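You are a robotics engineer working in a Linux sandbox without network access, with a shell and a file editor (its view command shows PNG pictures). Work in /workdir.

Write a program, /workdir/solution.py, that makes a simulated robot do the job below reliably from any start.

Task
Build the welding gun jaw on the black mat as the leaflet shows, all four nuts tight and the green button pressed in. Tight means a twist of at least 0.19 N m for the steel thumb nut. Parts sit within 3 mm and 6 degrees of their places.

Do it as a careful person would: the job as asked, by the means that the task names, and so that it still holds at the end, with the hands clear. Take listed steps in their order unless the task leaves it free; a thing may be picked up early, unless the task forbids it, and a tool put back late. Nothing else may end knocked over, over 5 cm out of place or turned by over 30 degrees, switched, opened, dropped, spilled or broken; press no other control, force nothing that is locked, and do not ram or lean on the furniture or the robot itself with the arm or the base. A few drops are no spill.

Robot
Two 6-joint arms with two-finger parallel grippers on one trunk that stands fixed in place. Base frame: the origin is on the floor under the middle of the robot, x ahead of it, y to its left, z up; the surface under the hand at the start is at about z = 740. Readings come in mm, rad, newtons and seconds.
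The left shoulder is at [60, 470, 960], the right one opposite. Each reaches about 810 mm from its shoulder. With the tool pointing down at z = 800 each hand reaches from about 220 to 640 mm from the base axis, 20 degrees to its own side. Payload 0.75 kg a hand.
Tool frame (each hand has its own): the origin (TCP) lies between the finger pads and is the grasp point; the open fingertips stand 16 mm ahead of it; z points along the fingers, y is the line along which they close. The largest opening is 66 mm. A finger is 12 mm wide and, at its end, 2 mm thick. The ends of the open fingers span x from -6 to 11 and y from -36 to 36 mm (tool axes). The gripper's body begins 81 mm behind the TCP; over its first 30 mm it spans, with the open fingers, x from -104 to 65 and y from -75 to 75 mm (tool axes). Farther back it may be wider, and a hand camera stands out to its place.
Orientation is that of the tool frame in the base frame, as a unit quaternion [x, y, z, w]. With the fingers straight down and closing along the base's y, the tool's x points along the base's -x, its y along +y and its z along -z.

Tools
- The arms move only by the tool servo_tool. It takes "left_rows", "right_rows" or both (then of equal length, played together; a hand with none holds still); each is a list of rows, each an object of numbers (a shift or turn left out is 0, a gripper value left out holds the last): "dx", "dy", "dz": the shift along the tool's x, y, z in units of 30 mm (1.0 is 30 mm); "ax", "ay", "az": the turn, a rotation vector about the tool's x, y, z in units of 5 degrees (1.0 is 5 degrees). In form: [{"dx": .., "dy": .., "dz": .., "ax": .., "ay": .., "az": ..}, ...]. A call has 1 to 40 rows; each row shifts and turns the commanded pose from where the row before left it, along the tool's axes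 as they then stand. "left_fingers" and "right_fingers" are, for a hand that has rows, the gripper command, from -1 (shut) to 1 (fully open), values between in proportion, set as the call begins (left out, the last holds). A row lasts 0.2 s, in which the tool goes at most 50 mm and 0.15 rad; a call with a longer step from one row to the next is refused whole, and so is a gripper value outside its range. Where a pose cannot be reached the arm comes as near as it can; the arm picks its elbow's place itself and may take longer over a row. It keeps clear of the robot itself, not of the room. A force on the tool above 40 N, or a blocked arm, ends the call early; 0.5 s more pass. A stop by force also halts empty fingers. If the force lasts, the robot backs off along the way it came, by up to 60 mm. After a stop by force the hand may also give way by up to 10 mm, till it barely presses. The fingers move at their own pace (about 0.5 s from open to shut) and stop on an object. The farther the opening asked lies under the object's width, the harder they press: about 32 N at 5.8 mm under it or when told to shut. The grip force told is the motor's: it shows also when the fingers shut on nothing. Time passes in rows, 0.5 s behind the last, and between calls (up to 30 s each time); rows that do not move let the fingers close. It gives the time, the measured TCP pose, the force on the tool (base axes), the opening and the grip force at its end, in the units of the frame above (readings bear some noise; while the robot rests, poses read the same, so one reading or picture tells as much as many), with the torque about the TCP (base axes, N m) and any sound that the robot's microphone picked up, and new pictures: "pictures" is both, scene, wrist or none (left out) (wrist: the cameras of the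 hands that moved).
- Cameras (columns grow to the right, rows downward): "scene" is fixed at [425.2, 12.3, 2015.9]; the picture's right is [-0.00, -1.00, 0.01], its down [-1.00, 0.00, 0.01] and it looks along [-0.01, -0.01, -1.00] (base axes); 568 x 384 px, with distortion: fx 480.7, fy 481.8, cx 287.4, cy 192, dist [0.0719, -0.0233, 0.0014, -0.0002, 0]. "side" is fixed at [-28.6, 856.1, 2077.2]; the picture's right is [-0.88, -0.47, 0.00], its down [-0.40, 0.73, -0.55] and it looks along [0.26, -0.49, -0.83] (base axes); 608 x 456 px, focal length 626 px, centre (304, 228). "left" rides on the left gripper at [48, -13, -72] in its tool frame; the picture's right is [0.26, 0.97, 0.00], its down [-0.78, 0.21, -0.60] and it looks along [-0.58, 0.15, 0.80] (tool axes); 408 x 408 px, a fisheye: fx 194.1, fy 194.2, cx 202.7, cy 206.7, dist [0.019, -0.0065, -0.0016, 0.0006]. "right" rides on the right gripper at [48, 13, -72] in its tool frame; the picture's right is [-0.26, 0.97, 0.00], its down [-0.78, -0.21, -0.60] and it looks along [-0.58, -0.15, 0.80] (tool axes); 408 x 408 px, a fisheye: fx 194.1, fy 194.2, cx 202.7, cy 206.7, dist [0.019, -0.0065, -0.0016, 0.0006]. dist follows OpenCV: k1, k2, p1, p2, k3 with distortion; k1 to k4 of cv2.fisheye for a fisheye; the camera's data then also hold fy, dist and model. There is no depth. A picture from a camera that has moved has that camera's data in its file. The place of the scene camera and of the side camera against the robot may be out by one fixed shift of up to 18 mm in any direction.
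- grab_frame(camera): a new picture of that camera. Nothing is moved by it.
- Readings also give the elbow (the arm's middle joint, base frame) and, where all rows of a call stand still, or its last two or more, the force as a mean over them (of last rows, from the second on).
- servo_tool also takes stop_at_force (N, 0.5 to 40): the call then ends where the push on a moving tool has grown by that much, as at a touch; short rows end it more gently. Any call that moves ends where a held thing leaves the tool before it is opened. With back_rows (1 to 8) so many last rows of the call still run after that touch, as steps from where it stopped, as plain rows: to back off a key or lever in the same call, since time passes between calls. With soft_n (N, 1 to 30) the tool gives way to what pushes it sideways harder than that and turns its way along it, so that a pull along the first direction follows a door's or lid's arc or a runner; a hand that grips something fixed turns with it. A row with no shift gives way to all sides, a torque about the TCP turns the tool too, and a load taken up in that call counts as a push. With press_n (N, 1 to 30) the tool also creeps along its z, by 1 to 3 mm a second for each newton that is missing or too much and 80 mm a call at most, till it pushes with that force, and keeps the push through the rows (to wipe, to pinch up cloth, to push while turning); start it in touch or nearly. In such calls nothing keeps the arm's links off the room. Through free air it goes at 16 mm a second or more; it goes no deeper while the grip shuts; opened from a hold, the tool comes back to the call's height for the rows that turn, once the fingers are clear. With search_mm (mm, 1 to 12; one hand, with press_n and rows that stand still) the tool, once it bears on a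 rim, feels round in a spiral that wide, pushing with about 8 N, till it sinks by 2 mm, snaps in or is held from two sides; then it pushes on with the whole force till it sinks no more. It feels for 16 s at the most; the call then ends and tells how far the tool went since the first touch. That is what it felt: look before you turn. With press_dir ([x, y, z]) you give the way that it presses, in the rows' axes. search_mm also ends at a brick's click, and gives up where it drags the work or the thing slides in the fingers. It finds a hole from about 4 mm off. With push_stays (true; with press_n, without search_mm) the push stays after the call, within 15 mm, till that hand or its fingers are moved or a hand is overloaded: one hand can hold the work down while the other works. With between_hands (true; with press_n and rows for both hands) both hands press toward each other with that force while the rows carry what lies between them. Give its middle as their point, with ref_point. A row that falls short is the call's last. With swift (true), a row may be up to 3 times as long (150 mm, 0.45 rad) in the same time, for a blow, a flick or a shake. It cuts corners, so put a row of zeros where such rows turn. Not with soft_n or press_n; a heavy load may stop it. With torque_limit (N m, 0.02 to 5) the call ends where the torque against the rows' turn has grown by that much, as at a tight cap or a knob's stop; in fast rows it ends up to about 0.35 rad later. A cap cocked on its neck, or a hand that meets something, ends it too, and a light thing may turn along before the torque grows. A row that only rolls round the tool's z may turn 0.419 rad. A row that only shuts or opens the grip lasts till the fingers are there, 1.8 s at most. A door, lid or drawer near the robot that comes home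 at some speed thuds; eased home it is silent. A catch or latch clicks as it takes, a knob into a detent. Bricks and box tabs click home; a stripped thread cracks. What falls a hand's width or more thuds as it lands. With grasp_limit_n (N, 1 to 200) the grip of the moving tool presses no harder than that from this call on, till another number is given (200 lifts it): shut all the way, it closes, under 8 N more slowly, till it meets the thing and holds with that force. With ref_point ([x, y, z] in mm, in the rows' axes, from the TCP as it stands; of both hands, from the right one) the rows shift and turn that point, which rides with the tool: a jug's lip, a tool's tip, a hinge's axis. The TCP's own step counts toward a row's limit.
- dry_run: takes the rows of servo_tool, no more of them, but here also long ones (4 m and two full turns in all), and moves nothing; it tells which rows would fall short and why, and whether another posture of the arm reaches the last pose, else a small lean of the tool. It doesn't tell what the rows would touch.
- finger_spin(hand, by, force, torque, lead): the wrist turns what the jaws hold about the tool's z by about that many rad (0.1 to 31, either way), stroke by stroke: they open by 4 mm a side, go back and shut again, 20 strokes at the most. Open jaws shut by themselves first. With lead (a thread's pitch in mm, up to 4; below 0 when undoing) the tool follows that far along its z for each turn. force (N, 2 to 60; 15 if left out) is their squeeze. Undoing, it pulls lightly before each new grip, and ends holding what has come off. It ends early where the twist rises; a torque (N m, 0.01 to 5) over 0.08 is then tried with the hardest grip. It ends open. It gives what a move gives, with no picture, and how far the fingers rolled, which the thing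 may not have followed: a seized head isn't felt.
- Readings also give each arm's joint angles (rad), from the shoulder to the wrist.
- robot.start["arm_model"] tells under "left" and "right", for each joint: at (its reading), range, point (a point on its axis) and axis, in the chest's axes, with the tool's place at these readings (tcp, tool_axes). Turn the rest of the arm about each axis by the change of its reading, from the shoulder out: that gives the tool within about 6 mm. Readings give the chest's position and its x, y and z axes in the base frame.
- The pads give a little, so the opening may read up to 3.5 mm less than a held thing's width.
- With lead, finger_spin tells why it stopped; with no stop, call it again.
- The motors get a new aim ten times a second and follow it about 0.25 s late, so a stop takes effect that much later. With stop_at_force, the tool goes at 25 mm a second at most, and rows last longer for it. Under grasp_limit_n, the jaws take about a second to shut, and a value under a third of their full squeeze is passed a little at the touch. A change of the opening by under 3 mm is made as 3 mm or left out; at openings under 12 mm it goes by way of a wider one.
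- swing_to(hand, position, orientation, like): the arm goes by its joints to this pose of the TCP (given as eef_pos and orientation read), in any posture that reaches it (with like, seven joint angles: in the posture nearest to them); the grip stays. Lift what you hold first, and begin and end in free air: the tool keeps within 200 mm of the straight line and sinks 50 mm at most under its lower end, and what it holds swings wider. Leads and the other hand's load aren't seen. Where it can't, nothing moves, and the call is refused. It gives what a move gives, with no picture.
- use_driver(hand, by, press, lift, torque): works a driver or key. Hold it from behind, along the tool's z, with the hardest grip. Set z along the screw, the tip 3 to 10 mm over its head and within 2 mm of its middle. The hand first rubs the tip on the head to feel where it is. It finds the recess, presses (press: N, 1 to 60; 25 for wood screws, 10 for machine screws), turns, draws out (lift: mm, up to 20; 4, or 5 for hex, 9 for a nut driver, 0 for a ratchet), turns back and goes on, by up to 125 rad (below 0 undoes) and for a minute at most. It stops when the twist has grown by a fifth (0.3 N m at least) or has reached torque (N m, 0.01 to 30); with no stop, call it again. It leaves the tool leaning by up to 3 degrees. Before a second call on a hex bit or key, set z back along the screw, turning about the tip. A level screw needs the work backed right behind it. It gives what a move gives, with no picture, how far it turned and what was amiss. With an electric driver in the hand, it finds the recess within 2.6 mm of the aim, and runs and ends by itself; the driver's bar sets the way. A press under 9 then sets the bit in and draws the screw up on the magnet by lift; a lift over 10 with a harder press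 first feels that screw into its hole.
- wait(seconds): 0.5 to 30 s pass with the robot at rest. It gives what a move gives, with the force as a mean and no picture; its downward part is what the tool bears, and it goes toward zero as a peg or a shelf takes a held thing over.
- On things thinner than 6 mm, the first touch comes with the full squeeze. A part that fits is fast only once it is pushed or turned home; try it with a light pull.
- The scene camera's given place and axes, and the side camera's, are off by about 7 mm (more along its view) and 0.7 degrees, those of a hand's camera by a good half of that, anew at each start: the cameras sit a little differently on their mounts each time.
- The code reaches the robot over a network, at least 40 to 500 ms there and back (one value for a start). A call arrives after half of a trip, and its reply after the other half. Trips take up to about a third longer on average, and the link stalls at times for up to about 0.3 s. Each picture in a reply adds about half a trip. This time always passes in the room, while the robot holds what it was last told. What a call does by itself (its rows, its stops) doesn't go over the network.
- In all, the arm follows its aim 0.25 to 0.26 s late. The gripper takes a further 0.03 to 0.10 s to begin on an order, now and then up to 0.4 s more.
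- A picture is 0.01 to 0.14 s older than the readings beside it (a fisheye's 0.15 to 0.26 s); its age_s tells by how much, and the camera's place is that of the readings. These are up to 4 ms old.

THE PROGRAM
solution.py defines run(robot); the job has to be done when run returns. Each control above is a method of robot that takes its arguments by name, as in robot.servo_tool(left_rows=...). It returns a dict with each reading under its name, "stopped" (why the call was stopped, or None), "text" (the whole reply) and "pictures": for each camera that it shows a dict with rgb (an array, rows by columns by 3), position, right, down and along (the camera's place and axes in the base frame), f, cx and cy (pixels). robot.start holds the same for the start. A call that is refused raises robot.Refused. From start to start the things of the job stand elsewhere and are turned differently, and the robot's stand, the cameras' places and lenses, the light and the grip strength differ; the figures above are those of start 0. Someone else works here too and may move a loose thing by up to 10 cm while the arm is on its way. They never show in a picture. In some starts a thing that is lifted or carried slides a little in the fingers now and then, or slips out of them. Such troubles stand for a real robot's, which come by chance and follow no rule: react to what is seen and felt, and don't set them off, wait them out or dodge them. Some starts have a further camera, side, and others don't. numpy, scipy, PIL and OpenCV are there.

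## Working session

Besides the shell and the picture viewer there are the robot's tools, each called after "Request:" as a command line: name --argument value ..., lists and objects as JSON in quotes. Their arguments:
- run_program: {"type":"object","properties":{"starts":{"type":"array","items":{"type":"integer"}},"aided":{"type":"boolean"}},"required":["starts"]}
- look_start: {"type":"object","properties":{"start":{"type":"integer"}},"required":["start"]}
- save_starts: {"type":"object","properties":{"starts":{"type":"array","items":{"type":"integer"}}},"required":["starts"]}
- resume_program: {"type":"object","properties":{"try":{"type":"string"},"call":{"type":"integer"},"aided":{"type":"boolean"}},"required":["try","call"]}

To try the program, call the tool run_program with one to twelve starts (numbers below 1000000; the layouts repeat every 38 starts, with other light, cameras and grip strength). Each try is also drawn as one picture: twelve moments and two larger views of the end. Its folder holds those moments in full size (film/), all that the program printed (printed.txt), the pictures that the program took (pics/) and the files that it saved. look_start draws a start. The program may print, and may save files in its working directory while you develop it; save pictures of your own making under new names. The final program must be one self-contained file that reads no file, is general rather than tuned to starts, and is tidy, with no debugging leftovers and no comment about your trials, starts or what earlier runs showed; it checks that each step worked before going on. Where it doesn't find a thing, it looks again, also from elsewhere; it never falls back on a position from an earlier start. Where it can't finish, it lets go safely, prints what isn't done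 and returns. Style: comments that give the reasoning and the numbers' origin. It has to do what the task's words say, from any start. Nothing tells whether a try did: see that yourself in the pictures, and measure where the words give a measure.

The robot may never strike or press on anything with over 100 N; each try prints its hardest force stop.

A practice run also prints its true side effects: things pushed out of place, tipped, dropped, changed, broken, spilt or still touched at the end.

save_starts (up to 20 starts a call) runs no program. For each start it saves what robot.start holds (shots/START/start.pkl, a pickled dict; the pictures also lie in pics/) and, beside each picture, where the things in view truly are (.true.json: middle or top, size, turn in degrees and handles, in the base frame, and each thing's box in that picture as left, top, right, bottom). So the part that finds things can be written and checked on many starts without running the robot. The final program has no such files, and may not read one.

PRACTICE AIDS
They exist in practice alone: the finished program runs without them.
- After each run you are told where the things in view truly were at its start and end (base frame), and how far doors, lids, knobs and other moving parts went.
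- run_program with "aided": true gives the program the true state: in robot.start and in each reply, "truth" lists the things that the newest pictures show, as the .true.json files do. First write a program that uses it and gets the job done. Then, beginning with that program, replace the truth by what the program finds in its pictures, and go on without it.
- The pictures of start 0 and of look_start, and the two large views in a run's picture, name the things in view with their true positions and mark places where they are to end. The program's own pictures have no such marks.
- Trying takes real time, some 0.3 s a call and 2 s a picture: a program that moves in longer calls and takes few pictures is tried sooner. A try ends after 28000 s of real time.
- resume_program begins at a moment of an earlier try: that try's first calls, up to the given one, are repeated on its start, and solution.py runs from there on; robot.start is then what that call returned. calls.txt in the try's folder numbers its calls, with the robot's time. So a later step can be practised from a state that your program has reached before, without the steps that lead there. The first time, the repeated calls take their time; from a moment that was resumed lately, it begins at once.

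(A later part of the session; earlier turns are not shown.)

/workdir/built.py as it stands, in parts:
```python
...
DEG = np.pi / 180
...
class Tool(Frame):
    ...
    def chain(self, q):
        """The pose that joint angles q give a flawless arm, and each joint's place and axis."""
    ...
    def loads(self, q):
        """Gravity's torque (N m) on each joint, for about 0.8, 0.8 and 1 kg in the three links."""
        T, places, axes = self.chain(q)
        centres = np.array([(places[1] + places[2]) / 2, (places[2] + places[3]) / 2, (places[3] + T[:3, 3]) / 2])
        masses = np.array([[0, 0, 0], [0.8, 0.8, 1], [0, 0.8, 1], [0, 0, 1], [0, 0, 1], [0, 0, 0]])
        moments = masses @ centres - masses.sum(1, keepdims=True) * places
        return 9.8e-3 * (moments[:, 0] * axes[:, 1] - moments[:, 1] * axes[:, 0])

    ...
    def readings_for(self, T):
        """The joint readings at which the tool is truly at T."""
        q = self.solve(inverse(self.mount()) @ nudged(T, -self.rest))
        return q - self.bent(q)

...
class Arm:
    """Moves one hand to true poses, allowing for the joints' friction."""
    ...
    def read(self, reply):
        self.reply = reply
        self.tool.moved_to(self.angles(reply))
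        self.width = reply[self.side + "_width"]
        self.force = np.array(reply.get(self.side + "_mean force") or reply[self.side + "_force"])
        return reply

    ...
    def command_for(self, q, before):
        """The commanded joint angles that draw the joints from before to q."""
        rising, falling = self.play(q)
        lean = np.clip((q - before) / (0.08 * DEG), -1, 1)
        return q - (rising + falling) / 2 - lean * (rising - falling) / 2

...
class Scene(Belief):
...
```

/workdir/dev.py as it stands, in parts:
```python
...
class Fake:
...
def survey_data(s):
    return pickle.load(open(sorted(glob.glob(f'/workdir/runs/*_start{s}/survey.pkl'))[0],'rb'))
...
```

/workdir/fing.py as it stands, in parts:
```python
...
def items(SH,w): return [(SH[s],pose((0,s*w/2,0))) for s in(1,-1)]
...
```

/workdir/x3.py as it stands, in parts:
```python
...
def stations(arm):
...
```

```bash
cd /workdir && cat src/g_finder.py
```

```text
# ----------------------------------------------------------------------------------------------
# Finding things whose places are not known
# ----------------------------------------------------------------------------------------------
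def wood_colour(views):
    """The bench is most of what a hand's camera sees below it, and the only large thing of its hue."""
    colours = np.vstack([log_colours(view.rgb[20:200:4, 60:350:4]).reshape(-1, 3) for view in views])
    return np.median(colours[(abs(colours[:, :2] - (0.26, -0.37)) < (0.18, 0.23)).all(1) & (colours[:, 2] > 4.2)], 0)


def tints(rgb, wood):
    """Colours as PAINTS has them; taking off the wood's removes the camera's cast and exposure."""
    return log_colours(rgb) - wood.astype(np.float32)


def likeness(tint, paint, shade=1.0):
    """0 to 1: how well colours suit a paint, from full light to this much of the way to shade."""
    lit, shaded, scatter = np.array(PAINTS[paint], np.float32)
    off, way = (tint - lit) / scatter, (shaded - lit) / scatter * np.float32(shade)
    off -= np.clip(off @ way / (way @ way), 0, 1)[..., None] * way
    return 1 / (1 + (np.einsum("...i,...i", off, off) / 6) ** 2)


class Sheet:
    """A picture as it falls on the bench's plane, where every solid's image is convex."""
    CELL, HALF = 2.0, 165

    def __init__(self, view):
        self.view, self.eye = view, view.eye.copy()
        steps = np.arange(-self.HALF, self.HALF) * self.CELL
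        points = np.stack(np.broadcast_arrays(self.eye[0] + steps[:, None], self.eye[1] + steps, TABLE), -1)
        pixels = view.pixels(points).astype(np.float32)
        self.rgb = cv2.remap(cv2.GaussianBlur(view.rgb, (3, 3), 0.6), pixels, None, cv2.INTER_LINEAR)
        free = view.sees(points[::3, ::3].reshape(-1, 3)).reshape(len(steps) // 3, -1).astype(np.uint8)
        free = cv2.erode(cv2.resize(free, self.rgb.shape[:2], interpolation=cv2.INTER_NEAREST), np.ones((13, 13)))
        # Slanting views are coarse and see less behind things.
        self.weight = (free * np.clip(1.15 - (np.hypot(steps[:, None], steps) / steps[-1]) ** 2 * 1.15, 0, 1)).astype(np.float32)
        self.odd = None

    def channel(self, name):
        if name == "edges":
            return edge_field(self.rgb.astype(np.float32) @ View.MIX.T, lambda slope: self.view.clarity(0.7 * slope))
        return self.odd if name == "odd" else likeness(tints(self.rgb, self.view.arm.wood), name)

    def cells(self, points, parts=1):
        """Where points show, as (column, row), in these parts of a cell."""
        stretch = (self.eye[2] - TABLE) / np.maximum(self.eye[2] - points[:, 2:], 20)
        return np.rint(parts * ((points[:, 1::-1] - self.eye[1::-1]) * stretch / self.CELL + self.HALF)).astype(np.int32)

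    def mark_odd(self, things, bench):
        """Marks the colours and edges that the known things don't account for."""
        size, near = self.weight.shape, np.ones((3, 3))
        faces, labels, lines = [None, ("wood", 1.0)], np.zeros(size, np.uint8), np.zeros((*size, 3), np.float32)
        cv2.fillConvexPoly(labels, self.cells(bench), 1)
        rim = cv2.polylines(np.zeros(size, np.uint8), [self.cells(bench)], True, 1, 7)
        things = [t for t in things if norm((t.middle - self.eye)[:2]) < self.HALF * self.CELL + t.shape.radius]
        pieces = [(apply(t.T, np.vstack([p.skin[:, :3], p.creases[:, :3]])), p, t.kind) for t in things for p in t.shape.pieces]
        blind = np.zeros(size, np.uint8)
        for points, piece, kind in sorted(pieces, key=lambda entry: entry[0][:, 2].max() + (entry[1].paint == "hole")):
            outline = cv2.convexHull(self.cells(points))
            if piece.paint == "hole":
                cv2.fillConvexPoly(labels, cv2.convexHull(self.cells(points[points[:, 2] > points[:, 2].max() - 1.5])), 0)
            elif len(piece.limbs) or kind in (LEAFLET, CYLINDER):  # round metal has highlights and mirror images all over
                cv2.fillConvexPoly(labels if kind is TRAY else blind, outline, int(kind is not TRAY))
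            else:
                top = cv2.convexHull(self.cells(points[points[:, 2] > points[:, 2].max() - 1.5]))
                for polygon, face in ((outline, (piece.paint, 1.3)), (top, (piece.paint, 0.45))):
                    faces += [face] * (face not in faces)
                    cv2.fillConvexPoly(labels, polygon, faces.index(face))
        for thing in things:
            known = self.view.lines_of(thing.shape, thing.T)
            ends = [self.cells(known["points"] + 4 * way * known["tangents"]) for way in (-1, 1)]
            across = unit(np.diff([self.cells(known["points"] + way * known["tangents"], 100) for way in (-1, 1)], axis=0)[0][:, ::-1] * (1, -1))
            for a, b, direction in zip(*ends, doubled(across)):
                cv2.line(lines, tuple(map(int, a)), tuple(map(int, b)), (*map(float, direction), 1), 3)
        tint, field = tints(self.rgb, self.view.arm.wood), self.channel("edges")
        explained = cv2.dilate((labels == 0).astype(np.float32), near)
        for label, face in enumerate(faces[1:], 1):
            explained = np.maximum(explained, likeness(tint, *face) * cv2.dilate((labels == label).astype(np.uint8), near))
        # An edge is accounted for by a known line that runs nearby in the same direction.
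        edges = np.maximum(norm(field) - 1.3 * np.maximum((field * lines[..., :2]).sum(-1), 0), 0)
        self.blind = cv2.dilate(blind, near)
        odd = np.maximum((1 - explained) * (1 - 0.5 * lines[..., 2]), cv2.dilate(edges, np.ones((2, 2))))
        self.odd = (odd * (1 - 0.7 * rim) * (1 - self.blind)).astype(np.float32)


class Relief:
    """What several pictures show at each place of the bench and each height above it."""
    CORNER, SIZE = np.array([150.0, -660]), (345, 700)  # all that the hands can reach

    def __init__(self, views):
        self.sheets = [Sheet(view) for view in views]
        self.layers = {}

    def gather(self, images, level):
        total = np.zeros(self.SIZE + images[0].shape[2:], np.float32)
        for sheet, image in zip(self.sheets, images):
            shrink = 1 - level / (sheet.eye[2] - TABLE)
            row, column = (sheet.eye[:2] - self.CORNER) / Sheet.CELL - Sheet.HALF * shrink
            total += cv2.warpAffine(image, np.array([[shrink, 0, column], [0, shrink, row]]), self.SIZE[::-1])
        return total

    def layer(self, name, level, doubt=0.1):
        """A channel's mean over the pictures that see a place, with a prior of this weight for 'nothing there'."""
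        if (name, level) not in self.layers:
            if name == "seen":
                self.layers[name, level] = self.gather([sheet.weight for sheet in self.sheets], level)
            else:
                images = [(sheet.channel(name).T * sheet.weight.T).T for sheet in self.sheets]
                self.layers[name, level] = (self.gather(images, level).T / (self.layer("seen", level).T + doubt)).T
        return self.layers[name, level]

    def places(self, cells):
        return self.CORNER + np.asarray(cells) * Sheet.CELL

    def cells(self, points):
        return np.rint((points[:, 1::-1] - self.CORNER[::-1]) / Sheet.CELL).astype(np.int32)

    def bench(self):
        """The corners of the bench top as far as it shows."""
        wood = cv2.morphologyEx((self.layer("wood", 0) > 0.45).astype(np.uint8), cv2.MORPH_OPEN, np.ones((7, 7)))
        corners = self.places(cv2.convexHull(np.argwhere(wood).astype(np.int32))[:, 0])
        return np.c_[corners, np.full(len(corners), TABLE)]

    def draw(self, layer, anchors, paint, known, random, count=30000):
        """Poses (x, y, yaw) that lay one of anchors on a place of their paint that no known thing takes."""
        free = np.zeros(self.SIZE, np.uint8)
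        cv2.fillConvexPoly(free, self.cells(self.bench()), 1)
        for thing in known:
            for piece in thing.shape.pieces[:1] if thing.kind in (TRAY, LEAFLET) else thing.shape.pieces:
                if thing.kind in (TRAY, LEAFLET) or piece.paint == paint != "black":
                    cv2.fillConvexPoly(free, cv2.convexHull(self.cells(apply(thing.T, piece.skin[:, :3]))), 0)
        cells = np.argwhere(free & (cv2.blur(layer, (3, 3)) > 0.45))
        if not len(cells):
            return np.zeros((0, 3))
        yaws = random.uniform(-np.pi, np.pi, count)
        arms = np.exp(1j * yaws) * (random.choice(anchors, count)[:, :2] @ (1, 1j))
        return np.c_[self.places(random.choice(cells, count)) - np.c_[arms.real, arms.imag], yaws]

    def search(self, kind, R, level, random, known, beside=None, near=None):
        """Likely poses (score, T) of a large thing that rests with rotation R on this level, off the known things."""
        T = shifted(pose(R=R), -Z * ((kind.shape.cloud @ R[2]).min() - level))
        skin, paints = apply(T, kind.shape.skin[:, :3]), kind.shape.paint
        eye = apply(inverse(T), Z * 1e4)
        up = (kind.shape.skin[:, 3:] @ R[2] > 0.45) & (skin[:, 2] < 45) & ~kind.shape.hides(kind.shape.skin[:, :3], eye)
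        lines = kind.shape.lines(eye)
        lines = some(lines, lines["facing"] & ~kind.shape.hides(lines["points"], eye) & (abs(lines["tangents"] @ R[2]) < 0.5))
        points, across = apply(T, lines["points"]), unit(np.cross(lines["tangents"] @ R.T, Z))
        lines = some(dict(points=points, across=across, outward=unit(lines["outward"] @ R.T * (1, 1, 0))), points[:, 2] < 45)
        # Probes: (layer, points, directions of edges or None, weight). The layers are made at one height each.
        height = lambda points: int(4 * round(np.median(points[:, 2]) / 4))
        pick = random.permutation(len(lines["points"]))[:70]
        probes = [("edges", lines["points"][pick], lines["across"][pick], 1.2)]
        for paint in set(paints[up]):
            probes.append((paint, random.permutation(skin[up & (paints == paint)])[:30], None, (paints[up] == paint).mean() ** 0.5))
        main, anchors = max(probes[1:], key=lambda probe: probe[3])[:2]
        ring = lines["points"][pick] + 7 * lines["outward"][pick]
        ring = ring[~kind.shape.hides(apply(inverse(T), ring * (1, 1, 0)), eye, 3)]
        probes.append((beside, ring, None, 0.7) if beside else (main, ring, None, -0.7))
        layers = [self.layer(name, height(points)) for name, points, _, _ in probes]

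        def score(poses, blur):
            total, (c, s) = 0, np.array([np.cos(poses[:, 2:]), np.sin(poses[:, 2:])], np.float32)
            for layer, (_, points, across, weight) in zip(layers, probes):
                x, y = points[:, :2].T.astype(np.float32) / Sheet.CELL
                origin = ((poses[:, :2] - self.CORNER) / Sheet.CELL).astype(np.float32)
                values = cv2.remap(cv2.GaussianBlur(layer, (0, 0), blur), origin[:, 1:] + s * x + c * y, origin[:, :1] + c * x - s * y, cv2.INTER_LINEAR)
                if across is not None:  # the sheets' columns run along y, their rows along x
                    values = blur * (values * doubled(np.stack([s * across[:, 0] + c * across[:, 1], c * across[:, 0] - s * across[:, 1]], -1))).sum(-1)
                total = total + weight * values.mean(1)
            return total / sum(max(probe[3], 0) for probe in probes)

        poses = self.draw(self.layer(main, height(anchors)), anchors, main, known, random) if near is None else (
            near + random.uniform(-1, 1, (4000, 3)) * (70, 70, 0.35))
        if not len(poses):
            return []
        for blur, keep, jitter in ((2.5, 400, 7), (2, 300, 4), (1.5, 200, 2.5), (1, 100, 1.2), (1, 60, 0)):
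            scores = score(poses, blur)
            order = np.argsort(-scores)
            # One survivor for each neighbourhood of poses, so that the second best place stays in the race.
            _, first = np.unique(np.floor(poses[order] / (12, 12, 0.25)), axis=0, return_index=True)
            best = order[np.sort(first)[:keep]]
            noise = random.normal(size=(25, len(best), 3)) * jitter * (1, 1, 1.5 / kind.shape.radius)
            noise[0] = 0
            found, poses = poses[best], (poses[best] + noise).reshape(-1, 3)
        distinct = []
        for merit, (x, y, yaw) in zip(scores[best], found):
            U = flat_pose(x, y, TABLE, yaw) @ T
            if all(norm(gap(U, other) * [1, 1, 1, 50, 50, 50]) > 20 for _, other in distinct):
                distinct.append((merit, U))
        return distinct[:6]


class Glance:
    """The part of a picture round one place, for trying out what small thing might be there."""
    HALF = 52

    def __init__(self, sheet, place):
        view = self.view = sheet.view
        self.scale = min(1.0, 1.1 * norm(place - view.eye) / view.focal[0])  # close pictures are scaled down to about 1 px a mm
        self.centre = view.pixels(place)
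        steps = np.arange(-self.HALF, self.HALF + 1) / self.scale
        pixels = (self.centre + np.stack(np.meshgrid(steps, steps), -1)).astype(np.float32)
        rgb = cv2.remap(view.rgb, pixels, None, cv2.INTER_LINEAR)
        self.tint = tints(rgb, view.arm.wood)
        self.edges = cv2.GaussianBlur(edge_field(rgb.astype(np.float32) @ View.MIX.T, view.clarity), (3, 3), 0.5)
        cells = ((view.on_level(pixels, TABLE) - sheet.eye)[..., 1::-1] / Sheet.CELL + Sheet.HALF).astype(np.float32)
        self.odd = cv2.remap(cv2.dilate(sheet.odd, np.ones((2, 2))), cells, None, cv2.INTER_LINEAR)
        self.free = cv2.remap(sheet.weight, cells, None, cv2.INTER_NEAREST) > 0
        self.edges *= (self.free * (0.35 + 0.65 * cv2.dilate(self.odd, np.ones((5, 5)))))[..., None]
        self.paints = {}

    def spot(self, points):
        return (self.view.pixels(points) - self.centre) * self.scale + self.HALF

    def paint(self, name):
        if name not in self.paints:
            # Bare metal mirrors its surroundings, so a wall that doesn't stand out says little against it.
            doubt = 0.15 if name == "steel" else 0.4
            fits = likeness(self.tint, name)
            self.paints[name] = ((fits * self.odd * (1 + doubt) - doubt - 0.5 * (1 - fits) * self.odd) * self.free).astype(np.float32)
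        return self.paints[name]

    def merits(self, kind, T, shifts, others=()):
        """The evidence, in px of clear edge, for a thing of this kind at T shifted by each of shifts."""
        shape, view, eye = kind.shape, self.view, apply(inverse(T), self.view.eye)
        lines = view.lines_of(shape, T)
        skin, slant = apply(T, shape.skin[:, :3]), (shape.skin[:, 3:] * unit(eye - shape.skin[:, :3])).sum(1)
        points = np.vstack([lines["points"], skin])
        shown = np.r_[np.ones(len(lines["points"]), bool), slant > 0.25] & ~shape.hides(apply(inverse(T), points), eye)
        if others:
            shown[shown] = view.sees(points[shown], others)
        lines, facing = some(lines, shown[:len(lines["points"])]), shown[len(lines["points"]):]
        per_mm = self.scale * view.focal[0] / norm(eye - shape.middle)
        _, normals, _ = view.across(lines["points"], lines["tangents"])
        lengths = 2.5 * per_mm * norm(np.cross(lines["tangents"], unit(lines["points"] - view.eye)))
        middle = apply(T, shape.middle)
        moves = (self.spot(middle + shifts) - self.spot(middle))[:, None]
        total = (((View.sample(self.edges, self.spot(lines["points"]) + moves) * doubled(normals)).sum(-1) - 0.14) * lengths).sum(1)
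        if facing.any():
            area = cv2.contourArea(cv2.convexHull(self.spot(skin).astype(np.float32))) * facing.sum() / (slant > 0.25).sum()
            total += 0.13 * area * View.sample(self.paint(shape.paint[0]), self.spot(skin[facing]) + moves) @ (slant[facing] / slant[facing].sum())
        return total


class Finder(Scene):
    LOOSE = spread((3, 3, 2.5), (2.5, 2.5, 2))

    def settle(self, views):
        """Steadies the views that show known things, the most telling ones first."""
        sure = [thing for thing in self.things if thing.sure]
        amount = lambda view: sum(len(lines["points"]) for *_, lines in self.sightings(view, [t for t in sure if t not in view.used], 330))
        for count, view in sorted(((amount(view), view) for view in views), key=lambda pair: -pair[0]):
            if count > 30:
                self.steady(view)

    def start_over(self):
        """Fits all pictures anew to all that has been found, since early fits to few lines can have gone astray."""
        self.P[:] = 0
        for member in self.members:
            self.P[member.slot, member.slot] = member.prior
        for arm in {view.arm for view in self.views}:
            present = arm.q
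            arm.tool.errors.values[:] = 0
            arm.tool.absorb(-arm.tool.rest)
            for view in self.views:
                if view.arm is arm:
                    arm.tool.moved_to(view.q)
                    view.frame.reset(np.eye(4), np.zeros((6, 6)), arm.camera)
                    view.frame.hang_on(None)
                    view.used = set()
            arm.tool.moved_to(present)
        self.settle(self.views)

    def facing(self, thing, views, most=6):
        """The views that show most of a thing."""
        seen = [(sum(1 / norm(lines["points"] - view.eye) ** 2), view) for v in views for view, _, lines in self.sightings(v, [thing])]
        return [view for _, view in sorted(seen, key=lambda pair: -pair[0])[:most]]

    def find_base(self, views):
        """The first things to be found, in pictures whose poses are still several degrees off."""
        rough, tried = RESTING + spread((10, 10, 0.5), (0, 0, 3)), []
        for _, T in Relief(views).search(BASE, np.eye(3), 2, self.random, [], "black")[:4]:
            plate = self.put(BASE, T, rough)
            shares = [(self.fit([view], [plate]).share(), view) for view in self.facing(plate, views, 4)]
            self.forget(plate)
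            if shares:
                tried.append((np.mean([share for share, _ in shares]), T, max(shares, key=lambda pair: pair[0])[1]))
        share, T, view = max(tried, key=lambda entry: entry[0], default=(0, None, None))
        if share > 0.55:
            plate = self.put(BASE, T, rough)
            plate.prior = RESTING + spread((3.5, 3.5, 0.5), (0, 0, 2))
            self.steady(view)
            self.settle(self.facing(plate, [other for other in views if other.arm is view.arm], 4))
        return share > 0.55

    def level_out(self, thing):
        """Tells the filter that a thing lies level on the bench, the mat, the rack or the tray, if its pose agrees."""
        R = thing.T[:3, :3]
        up = min((rest[2] for rest in thing.kind.rests), key=lambda up: angle_between(R @ up, Z))
        tilt = rotvec(turn_onto(R @ up, Z))
        lowest = thing.middle[2] + ((thing.shape.cloud - thing.shape.middle) @ up).min()
        level = min(self.supports(thing.middle, 3) if thing.kind in SMALL else (0, 12), key=lambda level: abs(TABLE + level - lowest))
        rows = (carry(R @ thing.shape.middle) @ thing.slopes())[2:5]
        miss, sigma = np.r_[TABLE + level - lowest, tilt[:2]], np.sqrt(np.diag(RESTING)[2:5])
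        if miss @ np.linalg.solve(rows @ self.P @ rows.T + 4 * np.diag(sigma ** 2), miss) < 14:
            self.observe(rows, miss, sigma)
            return True
        return False

    def overlap(self, kind, T, leave_out=()):
        """The share of a thing that would lie inside known things."""
        skin = kind.shape.skin[::1 + len(kind.shape.skin) // 300]
        points = apply(T, skin[:, :3] - 1.5 * skin[:, 3:])
        inside = np.zeros(len(points), bool)
        for thing in self.things:
            if thing not in leave_out and norm(thing.middle - apply(T, kind.shape.middle)) < thing.shape.radius + kind.shape.radius:
                inside |= thing.shape.sunk(apply(inverse(thing.T), points), 1)
        return inside.mean()

    def behind_mat(self):
        """(x, y, yaw) of a leaflet that stands a hand's width behind the mat and faces the robot."""
        return np.r_[self.one(MAT).middle[:2] + (175, 20), -np.pi / 2]

    def find_large(self, kind, relief, views):
        """Looks for one more thing of a large kind."""
        hints = dict(beside="wood", near=self.behind_mat()) if kind is LEAFLET else dict(beside="wood") if kind is MAT else {}
        guesses = [(merit, T) for R in kind.rests for level in ((0, 12) if kind is STRIP else (0,))
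                   for merit, T in relief.search(kind, R, level, self.random, self.things, **hints)]
        if kind is RACK:  # its strips hide most of it, but tell where it may be
            guesses += [(0.5, flat_pose(*apply(strip.T, (0, y, 0))[:2], TABLE, heading(strip.T)))
                        for strip in self.all(STRIP) for y in (-29, 29) if strip.middle[2] > TABLE + 12]
        guesses = sorted((guess for guess in guesses if kind is MAT or self.overlap(kind, guess[1]) < 0.12), key=lambda guess: -guess[0])
        views = [view for view in views if view.used] or views
        level = RESTING + spread((3.5, 15 if kind is LEAFLET else 3.5, 0), (0, 0, 2))
        tried = []
        for merit, T in guesses[:6]:
            if merit > max(0.05, 0.7 * guesses[0][0]):
                # First as lying level; only if that fits badly as leaning on something.
                for handicap, covariance in ((0, level), (0.06, self.LOOSE), (0.08, 9 * self.LOOSE))[:3 if kind in MOVABLE else 1]:
                    thing = self.put(kind, T, about_middle(kind, T, covariance))
                    match = self.fit(self.facing(thing, views, 4), [thing])
                    self.forget(thing)
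                    found = nudged(T, match.steps.reshape(-1, 6).mean(0)) if match and handicap else T
                    if match and (kind is MAT or self.overlap(kind, found) < 0.12):
                        tried.append((match.share() + 0.6 * merit - handicap, match.share(), found, self.LOOSE if handicap else level))
                    if not match or match.share() > 0.75:
                        break
        if not tried or max(tried, key=lambda entry: entry[0])[1] < 0.5:
            return None
        _, _, T, covariance = max(tried, key=lambda entry: entry[0])
        thing = self.put(kind, T, about_middle(kind, T, covariance))
        match = self.fit(self.facing(thing, views, 6), [thing])
        match.keep()
        thing.share, thing.sure = match.share(), kind not in (LEAFLET, RACK)
        return thing

    def supports(self, place, radius=9):
        """The heights above the bench of what a small thing at this place could stand on, or in."""
        around = np.vstack([place * (1, 1, 0), place * (1, 1, 0) + radius * circle(Z, 6)])
        heights = np.arange(62, -1, -0.5)
        column = (around[:, None] + (TABLE + heights[:, None]) * Z).reshape(-1, 3)
        solid = np.zeros(len(column), bool)
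        levels = set()
        for thing in self.things:
            if thing.kind not in (LEAFLET, *SMALL) and norm((thing.middle - place)[:2]) < thing.shape.radius + radius:
                solid |= thing.shape.depth(apply(inverse(thing.T), column)) < 0
                for x, y, z0, z1, _ in thing.shape.bores:
                    if norm((apply(thing.T, (x, y, z1)) - place)[:2]) < radius:
                        levels |= {thing.T[2, 3] - TABLE + z for z in (z0, z0 + 5)}
        solid[len(heights) - 1::len(heights)] = True
        levels |= set(heights[solid.reshape(len(around), -1).argmax(1)])
        levels = sorted(levels)
        return [level for k, level in enumerate(levels) if k == 0 or level - levels[k - 1] > 1.4]

    def oddities(self, relief, things):
        """Places (x, y, z) where all pictures show something that is not known, the clearest first."""
        bench = relief.bench()
        for sheet in relief.sheets:
            sheet.mark_odd(things, bench)
        levels, layers = (8, 16, 26, 36), []
        for level in levels:
            seen = relief.gather([sheet.weight * (1 - sheet.blind) for sheet in relief.sheets], level)
            odd = relief.gather([sheet.weight * (1 - sheet.blind) * cv2.GaussianBlur(sheet.odd, (0, 0), 2) for sheet in relief.sheets], level)
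            layers.append(odd / (seen + 0.35))
        best, level = np.max(layers, 0), np.argmax(layers, 0)
        inner = cv2.fillConvexPoly(np.zeros(relief.SIZE, np.uint8), relief.cells(bench), 1)
        best *= cv2.erode(inner, np.ones((5, 5)))
        cells = np.argwhere((best >= cv2.dilate(best, np.ones((13, 13)))) & (best > 0.22))
        cells = cells[np.argsort(-best[tuple(cells.T)])[:40]]
        return [(best[tuple(cell)], np.r_[relief.places(cell), TABLE + levels[level[tuple(cell)]]]) for cell in cells]

    def guesses(self, glances, place, kinds):
        """(merit, kind, T) for each way in which a thing of these kinds could be at a place, best first."""
        levels, found = self.supports(place), []
        for kind in kinds:
            steps = np.arange(-6, 7) * 1.5 if kind is not WHITE_WASHER else np.arange(-14, 15) * 2.0
            grid = np.array(list(itertools.product(steps, steps, np.array(levels) - levels[0])))
            if sum(np.maximum(glance.paint(kind.shape.paint[0])[36:-36, 36:-36], 0).sum() for glance in glances) < 6 * len(glances):
                continue
            for R in kind.rests + ([rot(Y * a * DEG) for a in (35, 60, 120, 145)] if kind is NUT and len(levels) > 1 else []):
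                yaws = [0] if abs(R[2, 2]) > 0.99 else np.arange(0, 180 if kind.two_faced else 360, 30) * DEG
                best = []
                for yaw in yaws:
                    T = kind.resting(rot(Z * yaw) @ R, *place[:2], TABLE + levels[0])
                    merits = sum(glance.merits(kind, T, grid) for glance in glances)
                    best.append((merits.max(), kind, shifted(T, grid[merits.argmax()])))
                found.append(max(best, key=lambda guess: guess[0]))
        return sorted(found, key=lambda guess: -guess[0])

    def identify(self, relief, place, kinds):
        """What is at a place: (merit per picture, share of its lines seen, kind, T) for the likeliest answers."""
        others = [(t.shape, t.T) for t in self.things if t.kind is not MAT]
        around = place + 8 * np.vstack([circle(Z, 4), Z])
        sheets = [(sheet.view.sees(around, others).mean() ** 2 / norm(place - sheet.eye), sheet) for sheet in relief.sheets]
        sheets = [sheet for worth, sheet in sorted(sheets, key=lambda pair: -pair[0])[:4] if worth > 1 / 450]
        if not sheets:
            return []
        glances, answers = [Glance(sheet, place) for sheet in sheets], []
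        guesses = self.guesses(glances, place, kinds)
        for merit, kind, T in guesses[:5]:
            if merit > 0.5 * max(guesses[0][0], 0):
                upright = abs(T[2, 2]) > 0.99
                thing = self.put(kind, T, about_middle(kind, T, spread((1.2, 1.2, 1.5), (2, 2, 0) if upright else 9)))
                match = self.fit([sheet.view for sheet in sheets], [thing], least=3)
                self.forget(thing)
                if match:
                    T = nudged(T, match.steps.reshape(-1, 6).mean(0))
                    merit = sum(glance.merits(kind, T, np.zeros((1, 3)), others)[0] for glance in glances)
                    answers.append((merit / len(glances), match.share(), kind, T))
        return sorted(answers, key=lambda answer: -answer[0])

    def lacking(self, kinds):
        return [kind for kind in kinds for _ in range(kind.count - len(self.all(kind)))]

    def find_small(self, relief):
        """Adds the small parts that are lacking and show in a relief; gives the odd places that are left."""
        odd = self.oddities(relief, self.things)
        answers = [(*answer, k) for k, (_, place) in enumerate(odd) for answer in self.identify(relief, place, set(self.lacking(SMALL)))]
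        self.answers, explained = answers, set()
        for merit, share, kind, T, k in sorted(answers, key=lambda answer: -answer[0]):
            taken = any(norm(thing.middle - apply(T, kind.shape.middle)) < 11 for thing in self.all(*SMALL))
            if merit > 4 and share > 0.3 and self.lacking([kind]) and k not in explained and not taken and self.overlap(kind, T) < 0.3:
                thing = self.put(kind, T, about_middle(kind, T, spread(1, (1.5, 1.5, 0) if abs(T[2, 2]) > 0.99 else 5)))
                thing.merit, thing.share, thing.sure = merit, share, False
                explained.add(k)
        return [entry for entry in odd if all(norm((thing.middle - entry[1])[:2]) > thing.shape.radius + 4 for thing in self.all(*SMALL))]


def about_middle(kind, T, covariance):
    """The covariance of a pose whose turns are about the thing's middle, not its origin."""
    M = carry(-T[:3, :3] @ kind.shape.middle)
    return M @ covariance @ M.T
```

```bash
cd /workdir && cat dev.py t20.py tab.py; ls runs | tail -30
```

```text
import glob,pickle,json,sys,time,os
os.environ.setdefault('OPENBLAS_NUM_THREADS','1')
def _load():
    src=''.join(open(f).read() for f in sorted(glob.glob('/workdir/src/*.py')))
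    if not os.path.exists('/workdir/built.py') or open('/workdir/built.py').read()!=src: open('/workdir/built.py','w').write(src)
_load()
from built import *
import vis
np.set_printoptions(precision=2,suppress=True,linewidth=170)
def draw(v,S,things=None,s=2,col=(255,0,255),im=None):
    if im is None: im=cv2.resize(v.rgb,None,fx=s,fy=s,interpolation=cv2.INTER_CUBIC)
    for _,t,L in S.sightings(v,S.things if things is None else things,farthest=700,least=1):
        for p in v.pixels(L['points']):
            cv2.circle(im,tuple(np.round(((p+.5)*s-.5)*4).astype(int)),2,col,-1,cv2.LINE_AA,2)
    return im
def rect(v,T,x0,x1,y0,y1,z=0,res=0.25,grid=10):
    a,b=np.meshgrid(np.arange(x0,x1,res),np.arange(y1,y0,-res))
    P=apply(T,np.stack([a,b,a*0+z],-1));m=v.pixels(P).astype(np.float32)
    im=cv2.remap(v.rgb,m,None,cv2.INTER_CUBIC)
    if grid:
        for x in range(int(np.ceil(x0/grid))*grid,int(x1),grid):
            for y in range(int(np.ceil(y0/grid))*grid,int(y1),grid):
                cv2.circle(im,(int(round((x-x0)/res)),int(round((y1-y)/res))),2 if x or y else 4,(0,255,0) if x%(5*grid) or y%(5*grid) else (255,0,0),-1)
    return im
class Fake:
    def __init__(s,n): s.start=pickle.load(open(f'/workdir/shots/{n}/start.pkl','rb')) if isinstance(n,int) else n
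def survey_data(s):
    return pickle.load(open(sorted(glob.glob(f'/workdir/runs/*_start{s}/survey.pkl'))[0],'rb'))
def replay(s):
    d=survey_data(s);S=Scene();F=Fake(d['start']);arms={h:Arm(F,S,h) for h in('left','right')}
    for side,r in d['log']:
        arms[side].read(r);S.take(arms[side],r['pictures'][side])
    return S,arms,d
def big(s):
    d=survey_data(s);S=Finder();F=Fake(d['start']);arms={h:Arm(F,S,h) for h in('left','right')}
    for side,r in d['log']:
        arms[side].read(r);S.take(arms[side],r['pictures'][side])
    for a in arms.values():
        vs=[v for v in S.views if v.arm is a];a.wood=wood_colour(vs);S.calibrate(vs[:2])
    assert S.find_base(S.views)
    for kinds in ((MAT,TRAY,STRAIGHT,HOOKED),(TOP,STRIP,STRIP,CYLINDER),(RACK,LEAFLET)):
        R=Relief([v for v in S.views if any(w.used for w in S.views if w.arm is v.arm)])
        for k in kinds:
            if not S.find_large(k,R,S.views): print('   MISSING',k.name)
            if k is MAT: S.settle([v for v in S.views if v.arm.side=='left'])
        if kinds[0] is MAT: S.settle(S.views)
        if kinds[0] is TOP: S.start_over()

    return S,arms,d
from dev import *
import tab
OFF={STRIP:('brown insulating strip',(0,0,3)),STRAIGHT:('straight copper arm',(127.5,7.5,9)),HOOKED:('hooked copper arm',(37.5,22,9)),CYLINDER:('small air cylinder',(61,0,14)),TOP:('blue handle plate',(61.5,51,20))}
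NAME={WHITE_WASHER:'white thrust washer',BROWN_WASHER:'brown insulating washer',BUSH:'brass pivot bush',SLEEVE:'white insulating sleeve',SPACER:'black spacer',PIN:'steel link pin',BUTTON:'green trigger button'}
for s in map(int,sys.argv[1:]):
    t=time.time();S,arms,d=big(s);T=tab.truth(s);out=[];t1=time.time()
    left=S.find_small(Relief(S.views))
    for th in S.things:
        tilt=angle_between(th.T[:3,2],Z)/DEG
        if th.kind in OFF:
            n,o=OFF[th.kind];p=apply(th.T,o);tr=min((x for x in T if x['name']==n),key=lambda x:norm(x['centre']-p))
            if th.share<.78 or norm(p-tr['centre'])>8 or tilt>1.5: out.append(f"{th.kind.name[:5]} {th.share:.2f} e{norm(p-tr['centre']):.0f} t{tilt:.0f}")
        if th.kind in NAME:
            e=min([norm(x['centre']-th.middle) for x in T if x['name']==NAME[th.kind]]+[999])
            if e>9 or th.merit<15 or tilt>8: out.append(f"{'WRONG ' if e>9 else ''}{th.kind.name.split()[1]} m{th.merit:.0f} {th.share:.2f} e{e:.0f} t{tilt:.0f}")
        if th.kind is NUT: out.append(f"N m{th.merit:.0f} z{th.middle[2]-740:.0f} t{tilt:.0f}")
    l=S.one(LEAFLET) or S.one(TRAY);r=S.one(RACK)
    print(s,f'{t1-t:.0f}+{time.time()-t1:.0f}s leaf {l.share:.2f}',(l.T[:2,3]-S.one(MAT).middle[:2]).round(),'rack',r and round(float(r.share),2),'LACK',[k.name for k in S.lacking(SMALL)],'odd',[round(float(o[0]),2) for o in left[:4]],len(left),'\n    ',' | '.join(out),flush=True)
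    ims=[]
    for th in S.all(*SMALL):
        if th.kind in(WHITE_WASHER,BROWN_WASHER): continue
        for v in (S.facing(th,S.views,2)*2)[:2]:
            c=v.pixels(th.middle);im=draw(v,S,[th],s=3);ims.append(cv2.getRectSubPix(im,(90,90),tuple(map(float,c*3+1))))
    vis.save(f's{s}',vis.mont(ims,20))
import json,glob,collections,pickle,numpy as np
def truth(s):
    T={}
    for f in glob.glob(f'shots/{s}/pics/*.true.json'):
        for t in json.load(open(f))['things']:
            T[(t['name'],tuple(t['centre']))]=t
    return list(T.values())
if __name__=='__main__':
    D=collections.defaultdict(list)
    for s in range(38):
        for t in truth(s): D[t['name']].append((s,t))
    for n,l in D.items():
        print('==',n,len(l),l[0][1]['size'], set(k for _,t in l for k in t))
        print('; '.join(f"{s}:{t['centre'][0]:.0f},{t['centre'][1]:.0f},{t['centre'][2]:.0f} y{t['yaw']:.0f}"+(f" T{t['tilt']}" if t['tilt'] else '') for s,t in l))
003_start0
004_start20
005_start20
006_start11
006_start26
006_start27
006_start6
007_start11
007_start27
008_start41
008_start42
009_start41
010_start41
011_start41
012_start0
012_start1
012_start10
012_start11
012_start2
012_start3
012_start4
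012_start5
012_start6
012_start7
012_start8
012_start9
```

```bash
cd /workdir && cat x2.py | head -80; cat mo.py; cat vis.py | head -40; ls runs/011_start41 | head -20; ls v | head -50
```

```text
def run(robot):
    B=Belief();a=Arm(robot,B,'left');b=Arm(robot,B,'right');b.swing(b.tool.solve(pose((400,-480,1000),DOWN)))
    T0=pose((405,170,900),tilted(15,-41));a.swing(a.tool.solve(shifted(T0,Z*30)));a.follow(a.line(T0))
    def st(tag): print(tag,(a.q-a.tool.solve(a.aim))/DEG,gap(a.aim,a.T)/[1,1,1,DEG,DEG,DEG])
    st('0')
    for row in ({'dy':.004},{'dy':.0004},{'ax':.004},{'ax':.0004}):
        p=a.T;n=1 if list(row.values())[0]>.001 else 4
        for k in range(n): a.servo([row]*40)
        print(row,n,gap(p,a.T)@both(p[:3,:3])/[1,1,1,DEG,DEG,DEG])
    for rep in range(2):
        a.swing(a.tool.solve(shifted(T0,Z*30)));a.follow(a.line(T0));st('s')
        for k in range(8):
            a.follow(a.line(shifted(T0,Z*28),4 if rep else 40),4.1 if rep else 40);a.follow(a.line(T0,2 if rep else 40),2.1 if rep else 40)
            if k%2: st(k)
import sys,cv2,vis,glob
# mo.py run "3 4 5" [x0 x1 y0 y1] [cols]
run=glob.glob('runs/'+sys.argv[1]+'*')[0];c=list(map(int,sys.argv[3].split())) if len(sys.argv)>3 else [200,620,100,520]
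ims=[]
for k in sys.argv[2].split():
    im=cv2.imread(f'{run}/o{int(k):03d}.jpg')[c[2]:c[3],c[0]:c[1],::-1].copy();cv2.putText(im,k,(4,16),0,.6,(255,255,0),2);ims.append(im)
vis.save('a',vis.mont(ims,int(sys.argv[4]) if len(sys.argv)>4 else 4))
import numpy as np, cv2, json
def load(path):
    c=json.load(open(path[:-4]+'.json')); c['rgb']=cv2.imread(path)[...,::-1].copy(); return c
def proj(c,P):
    R=np.array([c['right'],c['down'],c['along']]); q=(np.asarray(P,float)-c['position'])@R.T
    fx=c['f'];fy=c.get('fy',fx);d=c.get('dist')
    if c.get('model')=='fisheye':
        r=np.hypot(q[...,0],q[...,1])+1e-9; t=np.arctan2(r,q[...,2]); t2=t*t
        s=t*(1+t2*(d[0]+t2*(d[1]+t2*(d[2]+t2*d[3]))))/r
        x,y=q[...,0]*s,q[...,1]*s
    else:
        x,y=q[...,0]/q[...,2],q[...,1]/q[...,2]
        if d is not None:
            r2=x*x+y*y;k=1+r2*(d[0]+r2*(d[1]+r2*d[4]))
            x,y=x*k+2*d[2]*x*y+d[3]*(r2+2*x*x),y*k+d[2]*(r2+2*y*y)+2*d[3]*x*y
    return np.stack([fx*x+c['cx'],fy*y+c['cy']],-1)
def plane(c,o,u,v,w,h,res):
    a,b=np.meshgrid(np.arange(0,w,res),np.arange(0,h,res))
    P=np.array(o)+a[...,None]*np.array(u)+b[...,None]*np.array(v)
    m=proj(c,P).astype(np.float32)
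    return cv2.remap(c['rgb'],m[...,0],m[...,1],cv2.INTER_CUBIC)
def save(n,im): cv2.imwrite(f'v/{n}.png',np.ascontiguousarray(im[...,::-1]))
def mont(ims,cols):
    h=max(i.shape[0] for i in ims);w=max(i.shape[1] for i in ims)
    rows=-(-len(ims)//cols);M=np.zeros((rows*h,cols*w,3),np.uint8)
    for k,i in enumerate(ims): M[k//cols*h:k//cols*h+i.shape[0],k%cols*w:k%cols*w+i.shape[1]]=i
    return M
def ray(c,uv):
    uv=np.asarray(uv,float);fx=c['f'];fy=c.get('fy',fx);d=c.get('dist')
    x,y=(uv[...,0]-c['cx'])/fx,(uv[...,1]-c['cy'])/fy
    if c.get('model')=='fisheye':
        r=np.hypot(x,y)+1e-12;t=r.copy()
        for _ in range(8):
            t2=t*t;t=r/(1+t2*(d[0]+t2*(d[1]+t2*(d[2]+t2*d[3]))))
        q=np.stack([x/r*np.sin(t),y/r*np.sin(t),np.cos(t)],-1)
    else:
        a,b=x,y
        if d is not None:
            for _ in range(8):
                r2=a*a+b*b;k=1+r2*(d[0]+r2*(d[1]+r2*d[4]))
calls.txt
film
film.png
pics
printed.txt
solution.py
a.png
b.png
cal1.pkl
cal7.pkl
m.png
m0.png
m12.png
m18.png
m6.png
s0.png
s0_right.png
s0_scene.png
s0_side.png
s1.png
s10.png
s11.png
s2.png
s3.png
s4.png
s5.png
s6.png
s7.png
s8.png
s9.png
top0.png
top1.png
```

View /workdir/start0/pics/000_scene.png

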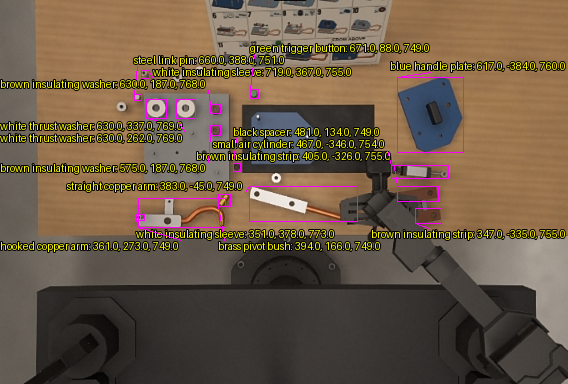

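```bash
cd /workdir && cat > t23.py <<'E'
from dev import *
exec(open('x3.py').read())
rows=[]
for s in range(12):
    d=survey_data(s);S=Scene();F=Fake(d['start']);arms={h:Arm(F,S,h) for h in('left','right')}
    for h,a in arms.items():
        rs=[r for side,r in d['log'] if side==h]
        for k,(T,r) in enumerate(zip(stations(a),rs)):
            q=a.tool.readings_for(T);n=int(abs(q-a.q).max()/.12)+1
            cmd=a.command_for(q,a.q+(q-a.q)*(n-1)/n);q0=a.q;a.read(r)
            if k==0: continue
            U,pl,ax=a.tool.chain(a.q);J=np.c_[np.cross(ax,U[:3,3]-pl)/1000,ax]
            tau=J@np.r_[a.force,r[h+'_wrist_torque']]
            rows.append((s,a.sign,*((a.q-cmd)/DEG),*tau,*((a.q-q)/DEG),*np.sign(q-q0),*a.tool.loads(a.q)))
R=np.array(rows)
for j in range(6):
    x,y=R[:,2+j],R[:,8+j];p=np.polyfit(x,y,1)
    print(j,'Nm/deg',p,'resid Nm',np.std(y-np.polyval(p,x)).round(3),'sd x',x.std().round(2),'corr',np.corrcoef(x,y)[0,1].round(2),'err rising',R[R[:,20+j]>0,14+j].mean().round(2),R[R[:,20+j]>0,14+j].std().round(2),'falling',R[R[:,20+j]<0,14+j].mean().round(2),R[R[:,20+j]<0,14+j].std().round(2))
    A=np.c_[x,R[:,26+j],np.ones(len(x))];c=np.linalg.lstsq(A,y,rcond=None)[0];print('    with load',c,np.std(y-A@c).round(3))
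    print('    per start slope',np.array([np.polyfit(x[m],y[m],1)[0] for s in range(6) for g in(1,-1) for m in[(R[:,0]==s)&(R[:,1]==g)]]))
print(r['text'])
E
python3 t23.py
```

```text
0 Nm/deg [ 0.12 -0.01] resid Nm 0.105 sd x 0.2 corr 0.23 err rising -0.01 0.14 falling -0.03 0.14
    with load [ 0.12  0.   -0.01] 0.105
    per start slope [ 0.14  0.06  0.13  0.    0.25  0.12  0.37 -0.11  0.17  0.02  0.04  0.14]
1 Nm/deg [-0.16  0.47] resid Nm 0.202 sd x 0.97 corr -0.61 err rising 0.02 0.25 falling 0.04 0.17
    with load [-0.16  0.09 -0.13] 0.133
    per start slope [-0.13 -0.23 -0.21 -0.26 -0.14 -0.14 -0.13 -0.23 -0.17 -0.07 -0.22  0.04]
2 Nm/deg [ 2.64 -0.66] resid Nm 0.873 sd x 0.5 corr 0.83 err rising -0.0 0.23 falling -0.05 0.29
    with load [ 2.62  0.65 -3.07] 0.846
    per start slope [2.59 2.89 2.58 2.8  2.81 3.11 1.69 1.67 3.29 3.74 2.18 3.23]
3 Nm/deg [-0.03  0.  ] resid Nm 0.048 sd x 0.14 corr -0.08 err rising 0.03 0.13 falling 0.01 0.16
    with load [-0.    2.29  0.  ] 0.048
    per start slope [-0.04  0.15 -0.09 -0.06  0.03  0.07  0.24 -0.07  0.1  -0.19 -0.04  0.02]
4 Nm/deg [-0.67  0.22] resid Nm 0.94 sd x 0.36 corr -0.25 err rising -0.09 0.25 falling 0.07 0.24
    with load [-0.35 -1.    0.35] 0.931
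    per start slope [-1.06 -0.41 -1.23 -0.24 -1.29 -0.29  0.24 -0.6  -0.5  -0.06 -1.15 -1.3 ]
5 Nm/deg [ 0.04 -0.  ] resid Nm 0.025 sd x 0.33 corr 0.48 err rising 0.01 0.24 falling 0.02 0.28
    with load [ 0.04  0.   -0.  ] 0.025
    per start slope [ 0.02  0.05  0.06  0.    0.03  0.01  0.02  0.    0.05  0.09  0.03 -0.04]
time: 83.2
left_eef_pos: [327.2, 639.5, 999.9]
left_orientation: [0.003, 1.0, 0.002, -0.002]
left_force: [1.7, 1.2, 0.4]
left_mean force: [1.51, 1.16, -0.19]
left_wrist_torque: [-0.01, -0.02, -0.01]
left_width: 66.0
left_grip_force: 0.0
left_joint angles: [-0.562, -0.117, 0.0, 1.908, -0.005, 1.353, -0.567]
left_elbow: [79.9, 483.1, 1265.0]
right_eef_pos: [329.3, -78.9, 883.3]
right_orientation: [0.976, 0.22, 0.002, -0.001]
right_force: [-3.7, -4.3, -1.3]
right_mean force: [-3.17, -4.88, -0.63]
right_wrist_torque: [0.16, -0.05, -0.02]
right_width: 66.0
right_grip_force: 0.0
right_joint angles: [0.969, 0.497, 0.0, 1.457, -0.003, 1.182, -2.615]
right_elbow: [171.0, -309.1, 1195.0]
right joints allow a turn about the tool's z of: [5.585, -0.349]
chest position: [0.1, 0.1, 960.1]
chest axes: [[1.0, 0.0, 0.0], [0.0, 1.0, 0.0], [0.0, 0.0, 1.0]]
```

```bash
cd /workdir && cat > t23.py <<'E'
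from dev import *
exec(open('x3.py').read())
D=[]
for s in range(12):
    d=survey_data(s);S=Scene();F=Fake(d['start']);arms={h:Arm(F,S,h) for h in('left','right')}
    for h,a in arms.items():
        rs=[r for side,r in d['log'] if side==h]
        for k,(T,r) in enumerate(zip(stations(a),rs)):
            q=a.tool.readings_for(T);n=int(abs(q-a.q).max()/.12)+1
            cmd=a.command_for(q,a.q+(q-a.q)*(n-1)/n);q0=a.q;a.read(r)
            if k==0: continue
            U,pl,ax=a.tool.chain(a.q);J=np.c_[np.cross(ax,U[:3,3]-pl)/1000,ax]
            D.append((s*2+(a.sign>0),J,(a.q-cmd)/DEG,a.force,np.array(r[h+'_wrist_torque']),np.sign(q-q0),a.tool.loads(a.q)))
for name,M in (('6x6',lambda J:np.linalg.inv(J)[:3]),('pinv',lambda J:np.linalg.pinv(J[:,:3])),('3',lambda J:np.c_[np.linalg.inv(J[:3,:3]),np.zeros((3,3))])):
  for what in('lag','sign','both'):
    A=np.vstack([np.hstack(([M(J)*e] if what!='sign' else [])+([M(J)*sg,M(J)*sg*abs(ld)] if what!='lag' else [])+[M(J),M(J)*ld]) for _,J,e,f,m,sg,ld in D]);y=np.concatenate([d[3] for d in D])
    c=np.linalg.lstsq(A,y,rcond=1e-4)[0];print(name,what,c[:6],'res',(y-A@c).reshape(-1,3).std(0),'of',y.reshape(-1,3).std(0))
for d in D[:14]: print(d[2],d[3],d[4],d[5])
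E
python3 t23.py
```

```text
6x6 lag [ 0.19  1.18  0.36 -0.19  0.2  -0.05] res [1.12 0.79 1.01] of [4.49 3.17 0.49]
6x6 sign [-0.04 -0.29 -1.16  0.01 -0.1   0.01] res [0.38 0.29 0.24] of [4.49 3.17 0.49]
6x6 both [ 0.05  0.03  0.02 -0.16 -0.   -0.02] res [0.38 0.29 0.24] of [4.49 3.17 0.49]
pinv lag [0.21 0.34 3.64 0.46 1.94 0.  ] res [1.66 1.04 0.97] of [4.49 3.17 0.49]
pinv sign [-0.05 -0.24  0.91  0.   -0.04 -0.  ] res [0.41 0.32 0.33] of [4.49 3.17 0.49]
pinv both [ 0.04  0.04  0.12  0.22  0.1  -0.  ] res [0.41 0.32 0.33] of [4.49 3.17 0.49]
3 lag [ 0.15  0.36  1.83  0.    0.   -0.  ] res [2.17 1.55 1.26] of [4.49 3.17 0.49]
3 sign [-0.04  0.24 -0.74  0.   -0.    0.  ] res [0.41 0.34 0.33] of [4.49 3.17 0.49]
3 both [0.01 0.02 0.02 0.   0.   0.  ] res [0.41 0.34 0.33] of [4.49 3.17 0.49]
[ 0.11  1.72 -0.08 -0.04  0.17 -0.02] [ 4.42  0.14 -0.74] [-0.03  0.09 -0.01] [-1. -1.  1.  1. -1.  1.]
[ 0.01  0.28  0.52  0.11 -0.21 -0.04] [-3.32  1.18 -0.45] [-0.07 -0.08  0.02] [-1.  1. -1.  0.  1. -1.]
[ 0.21  0.1   0.91 -0.08 -0.31  0.08] [-3.6   2.96 -0.27] [ 0.   -0.07  0.  ] [-1.  1. -1. -1.  1.  1.]
[-0.03  0.7   0.18  0.1   0.04  0.09] [-3.67  5.22 -0.31] [-0.12 -0.04 -0.01] [-1.  1. -1.  1.  1. -1.]
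[-0.13  0.8   0.23  0.06  0.32 -0.22] [-5.82  5.13 -0.07] [0.07 0.09 0.  ] [ 1.  1. -1. -1. -1.  1.]
[-0.04  2.8  -0.15  0.11  0.17 -0.16] [ 6.   -3.5  -0.76] [0.1  0.09 0.  ] [ 1. -1.  1.  1. -1.  1.]
[-0.09  2.46 -0.34  0.14  0.55  0.38] [ 5.71 -1.46 -1.  ] [ 0.07  0.11 -0.02] [ 1. -1.  1. -1. -1. -1.]
[-0.34  2.35 -0.14  0.42  0.34 -0.57] [ 5.59 -0.05 -1.4 ] [-0.01  0.03  0.02] [ 1. -1.  1. -1. -1.  1.]
[-0.29  0.24  0.79  0.11  0.01  0.07] [-5.   -1.46 -0.08] [ 0.02 -0.11  0.01] [ 1.  1. -1. -1.  1. -1.]
[-0.07  1.64  0.05  0.11 -0.55  0.2 ] [ 3.48  1.72 -1.45] [ 0.08 -0.11  0.03] [ 1. -1.  1.  0.  1.  1.]
[-0.05  1.73 -0.37  0.2   0.25 -0.01] [ 4.43  0.28 -0.57] [0.   0.09 0.05] [-1. -1.  1. -1. -1. -1.]
[ 0.16 -0.18  1.04  0.21 -0.45 -0.6 ] [-3.58  1.87 -0.27] [-0.04 -0.06  0.03] [-1.  1. -1. -1.  1.  1.]
[ 0.26 -0.12  0.92  0.15 -0.34  0.4 ] [-3.    3.44 -0.07] [-0.05 -0.09  0.04] [-1.  1. -1. -1.  1. -1.]
[ 0.09  0.25  0.95  0.2  -0.44 -0.2 ] [-2.91  4.99 -0.36] [-0.1  -0.04  0.03] [-1.  1. -1. -1.  1.  1.]
```

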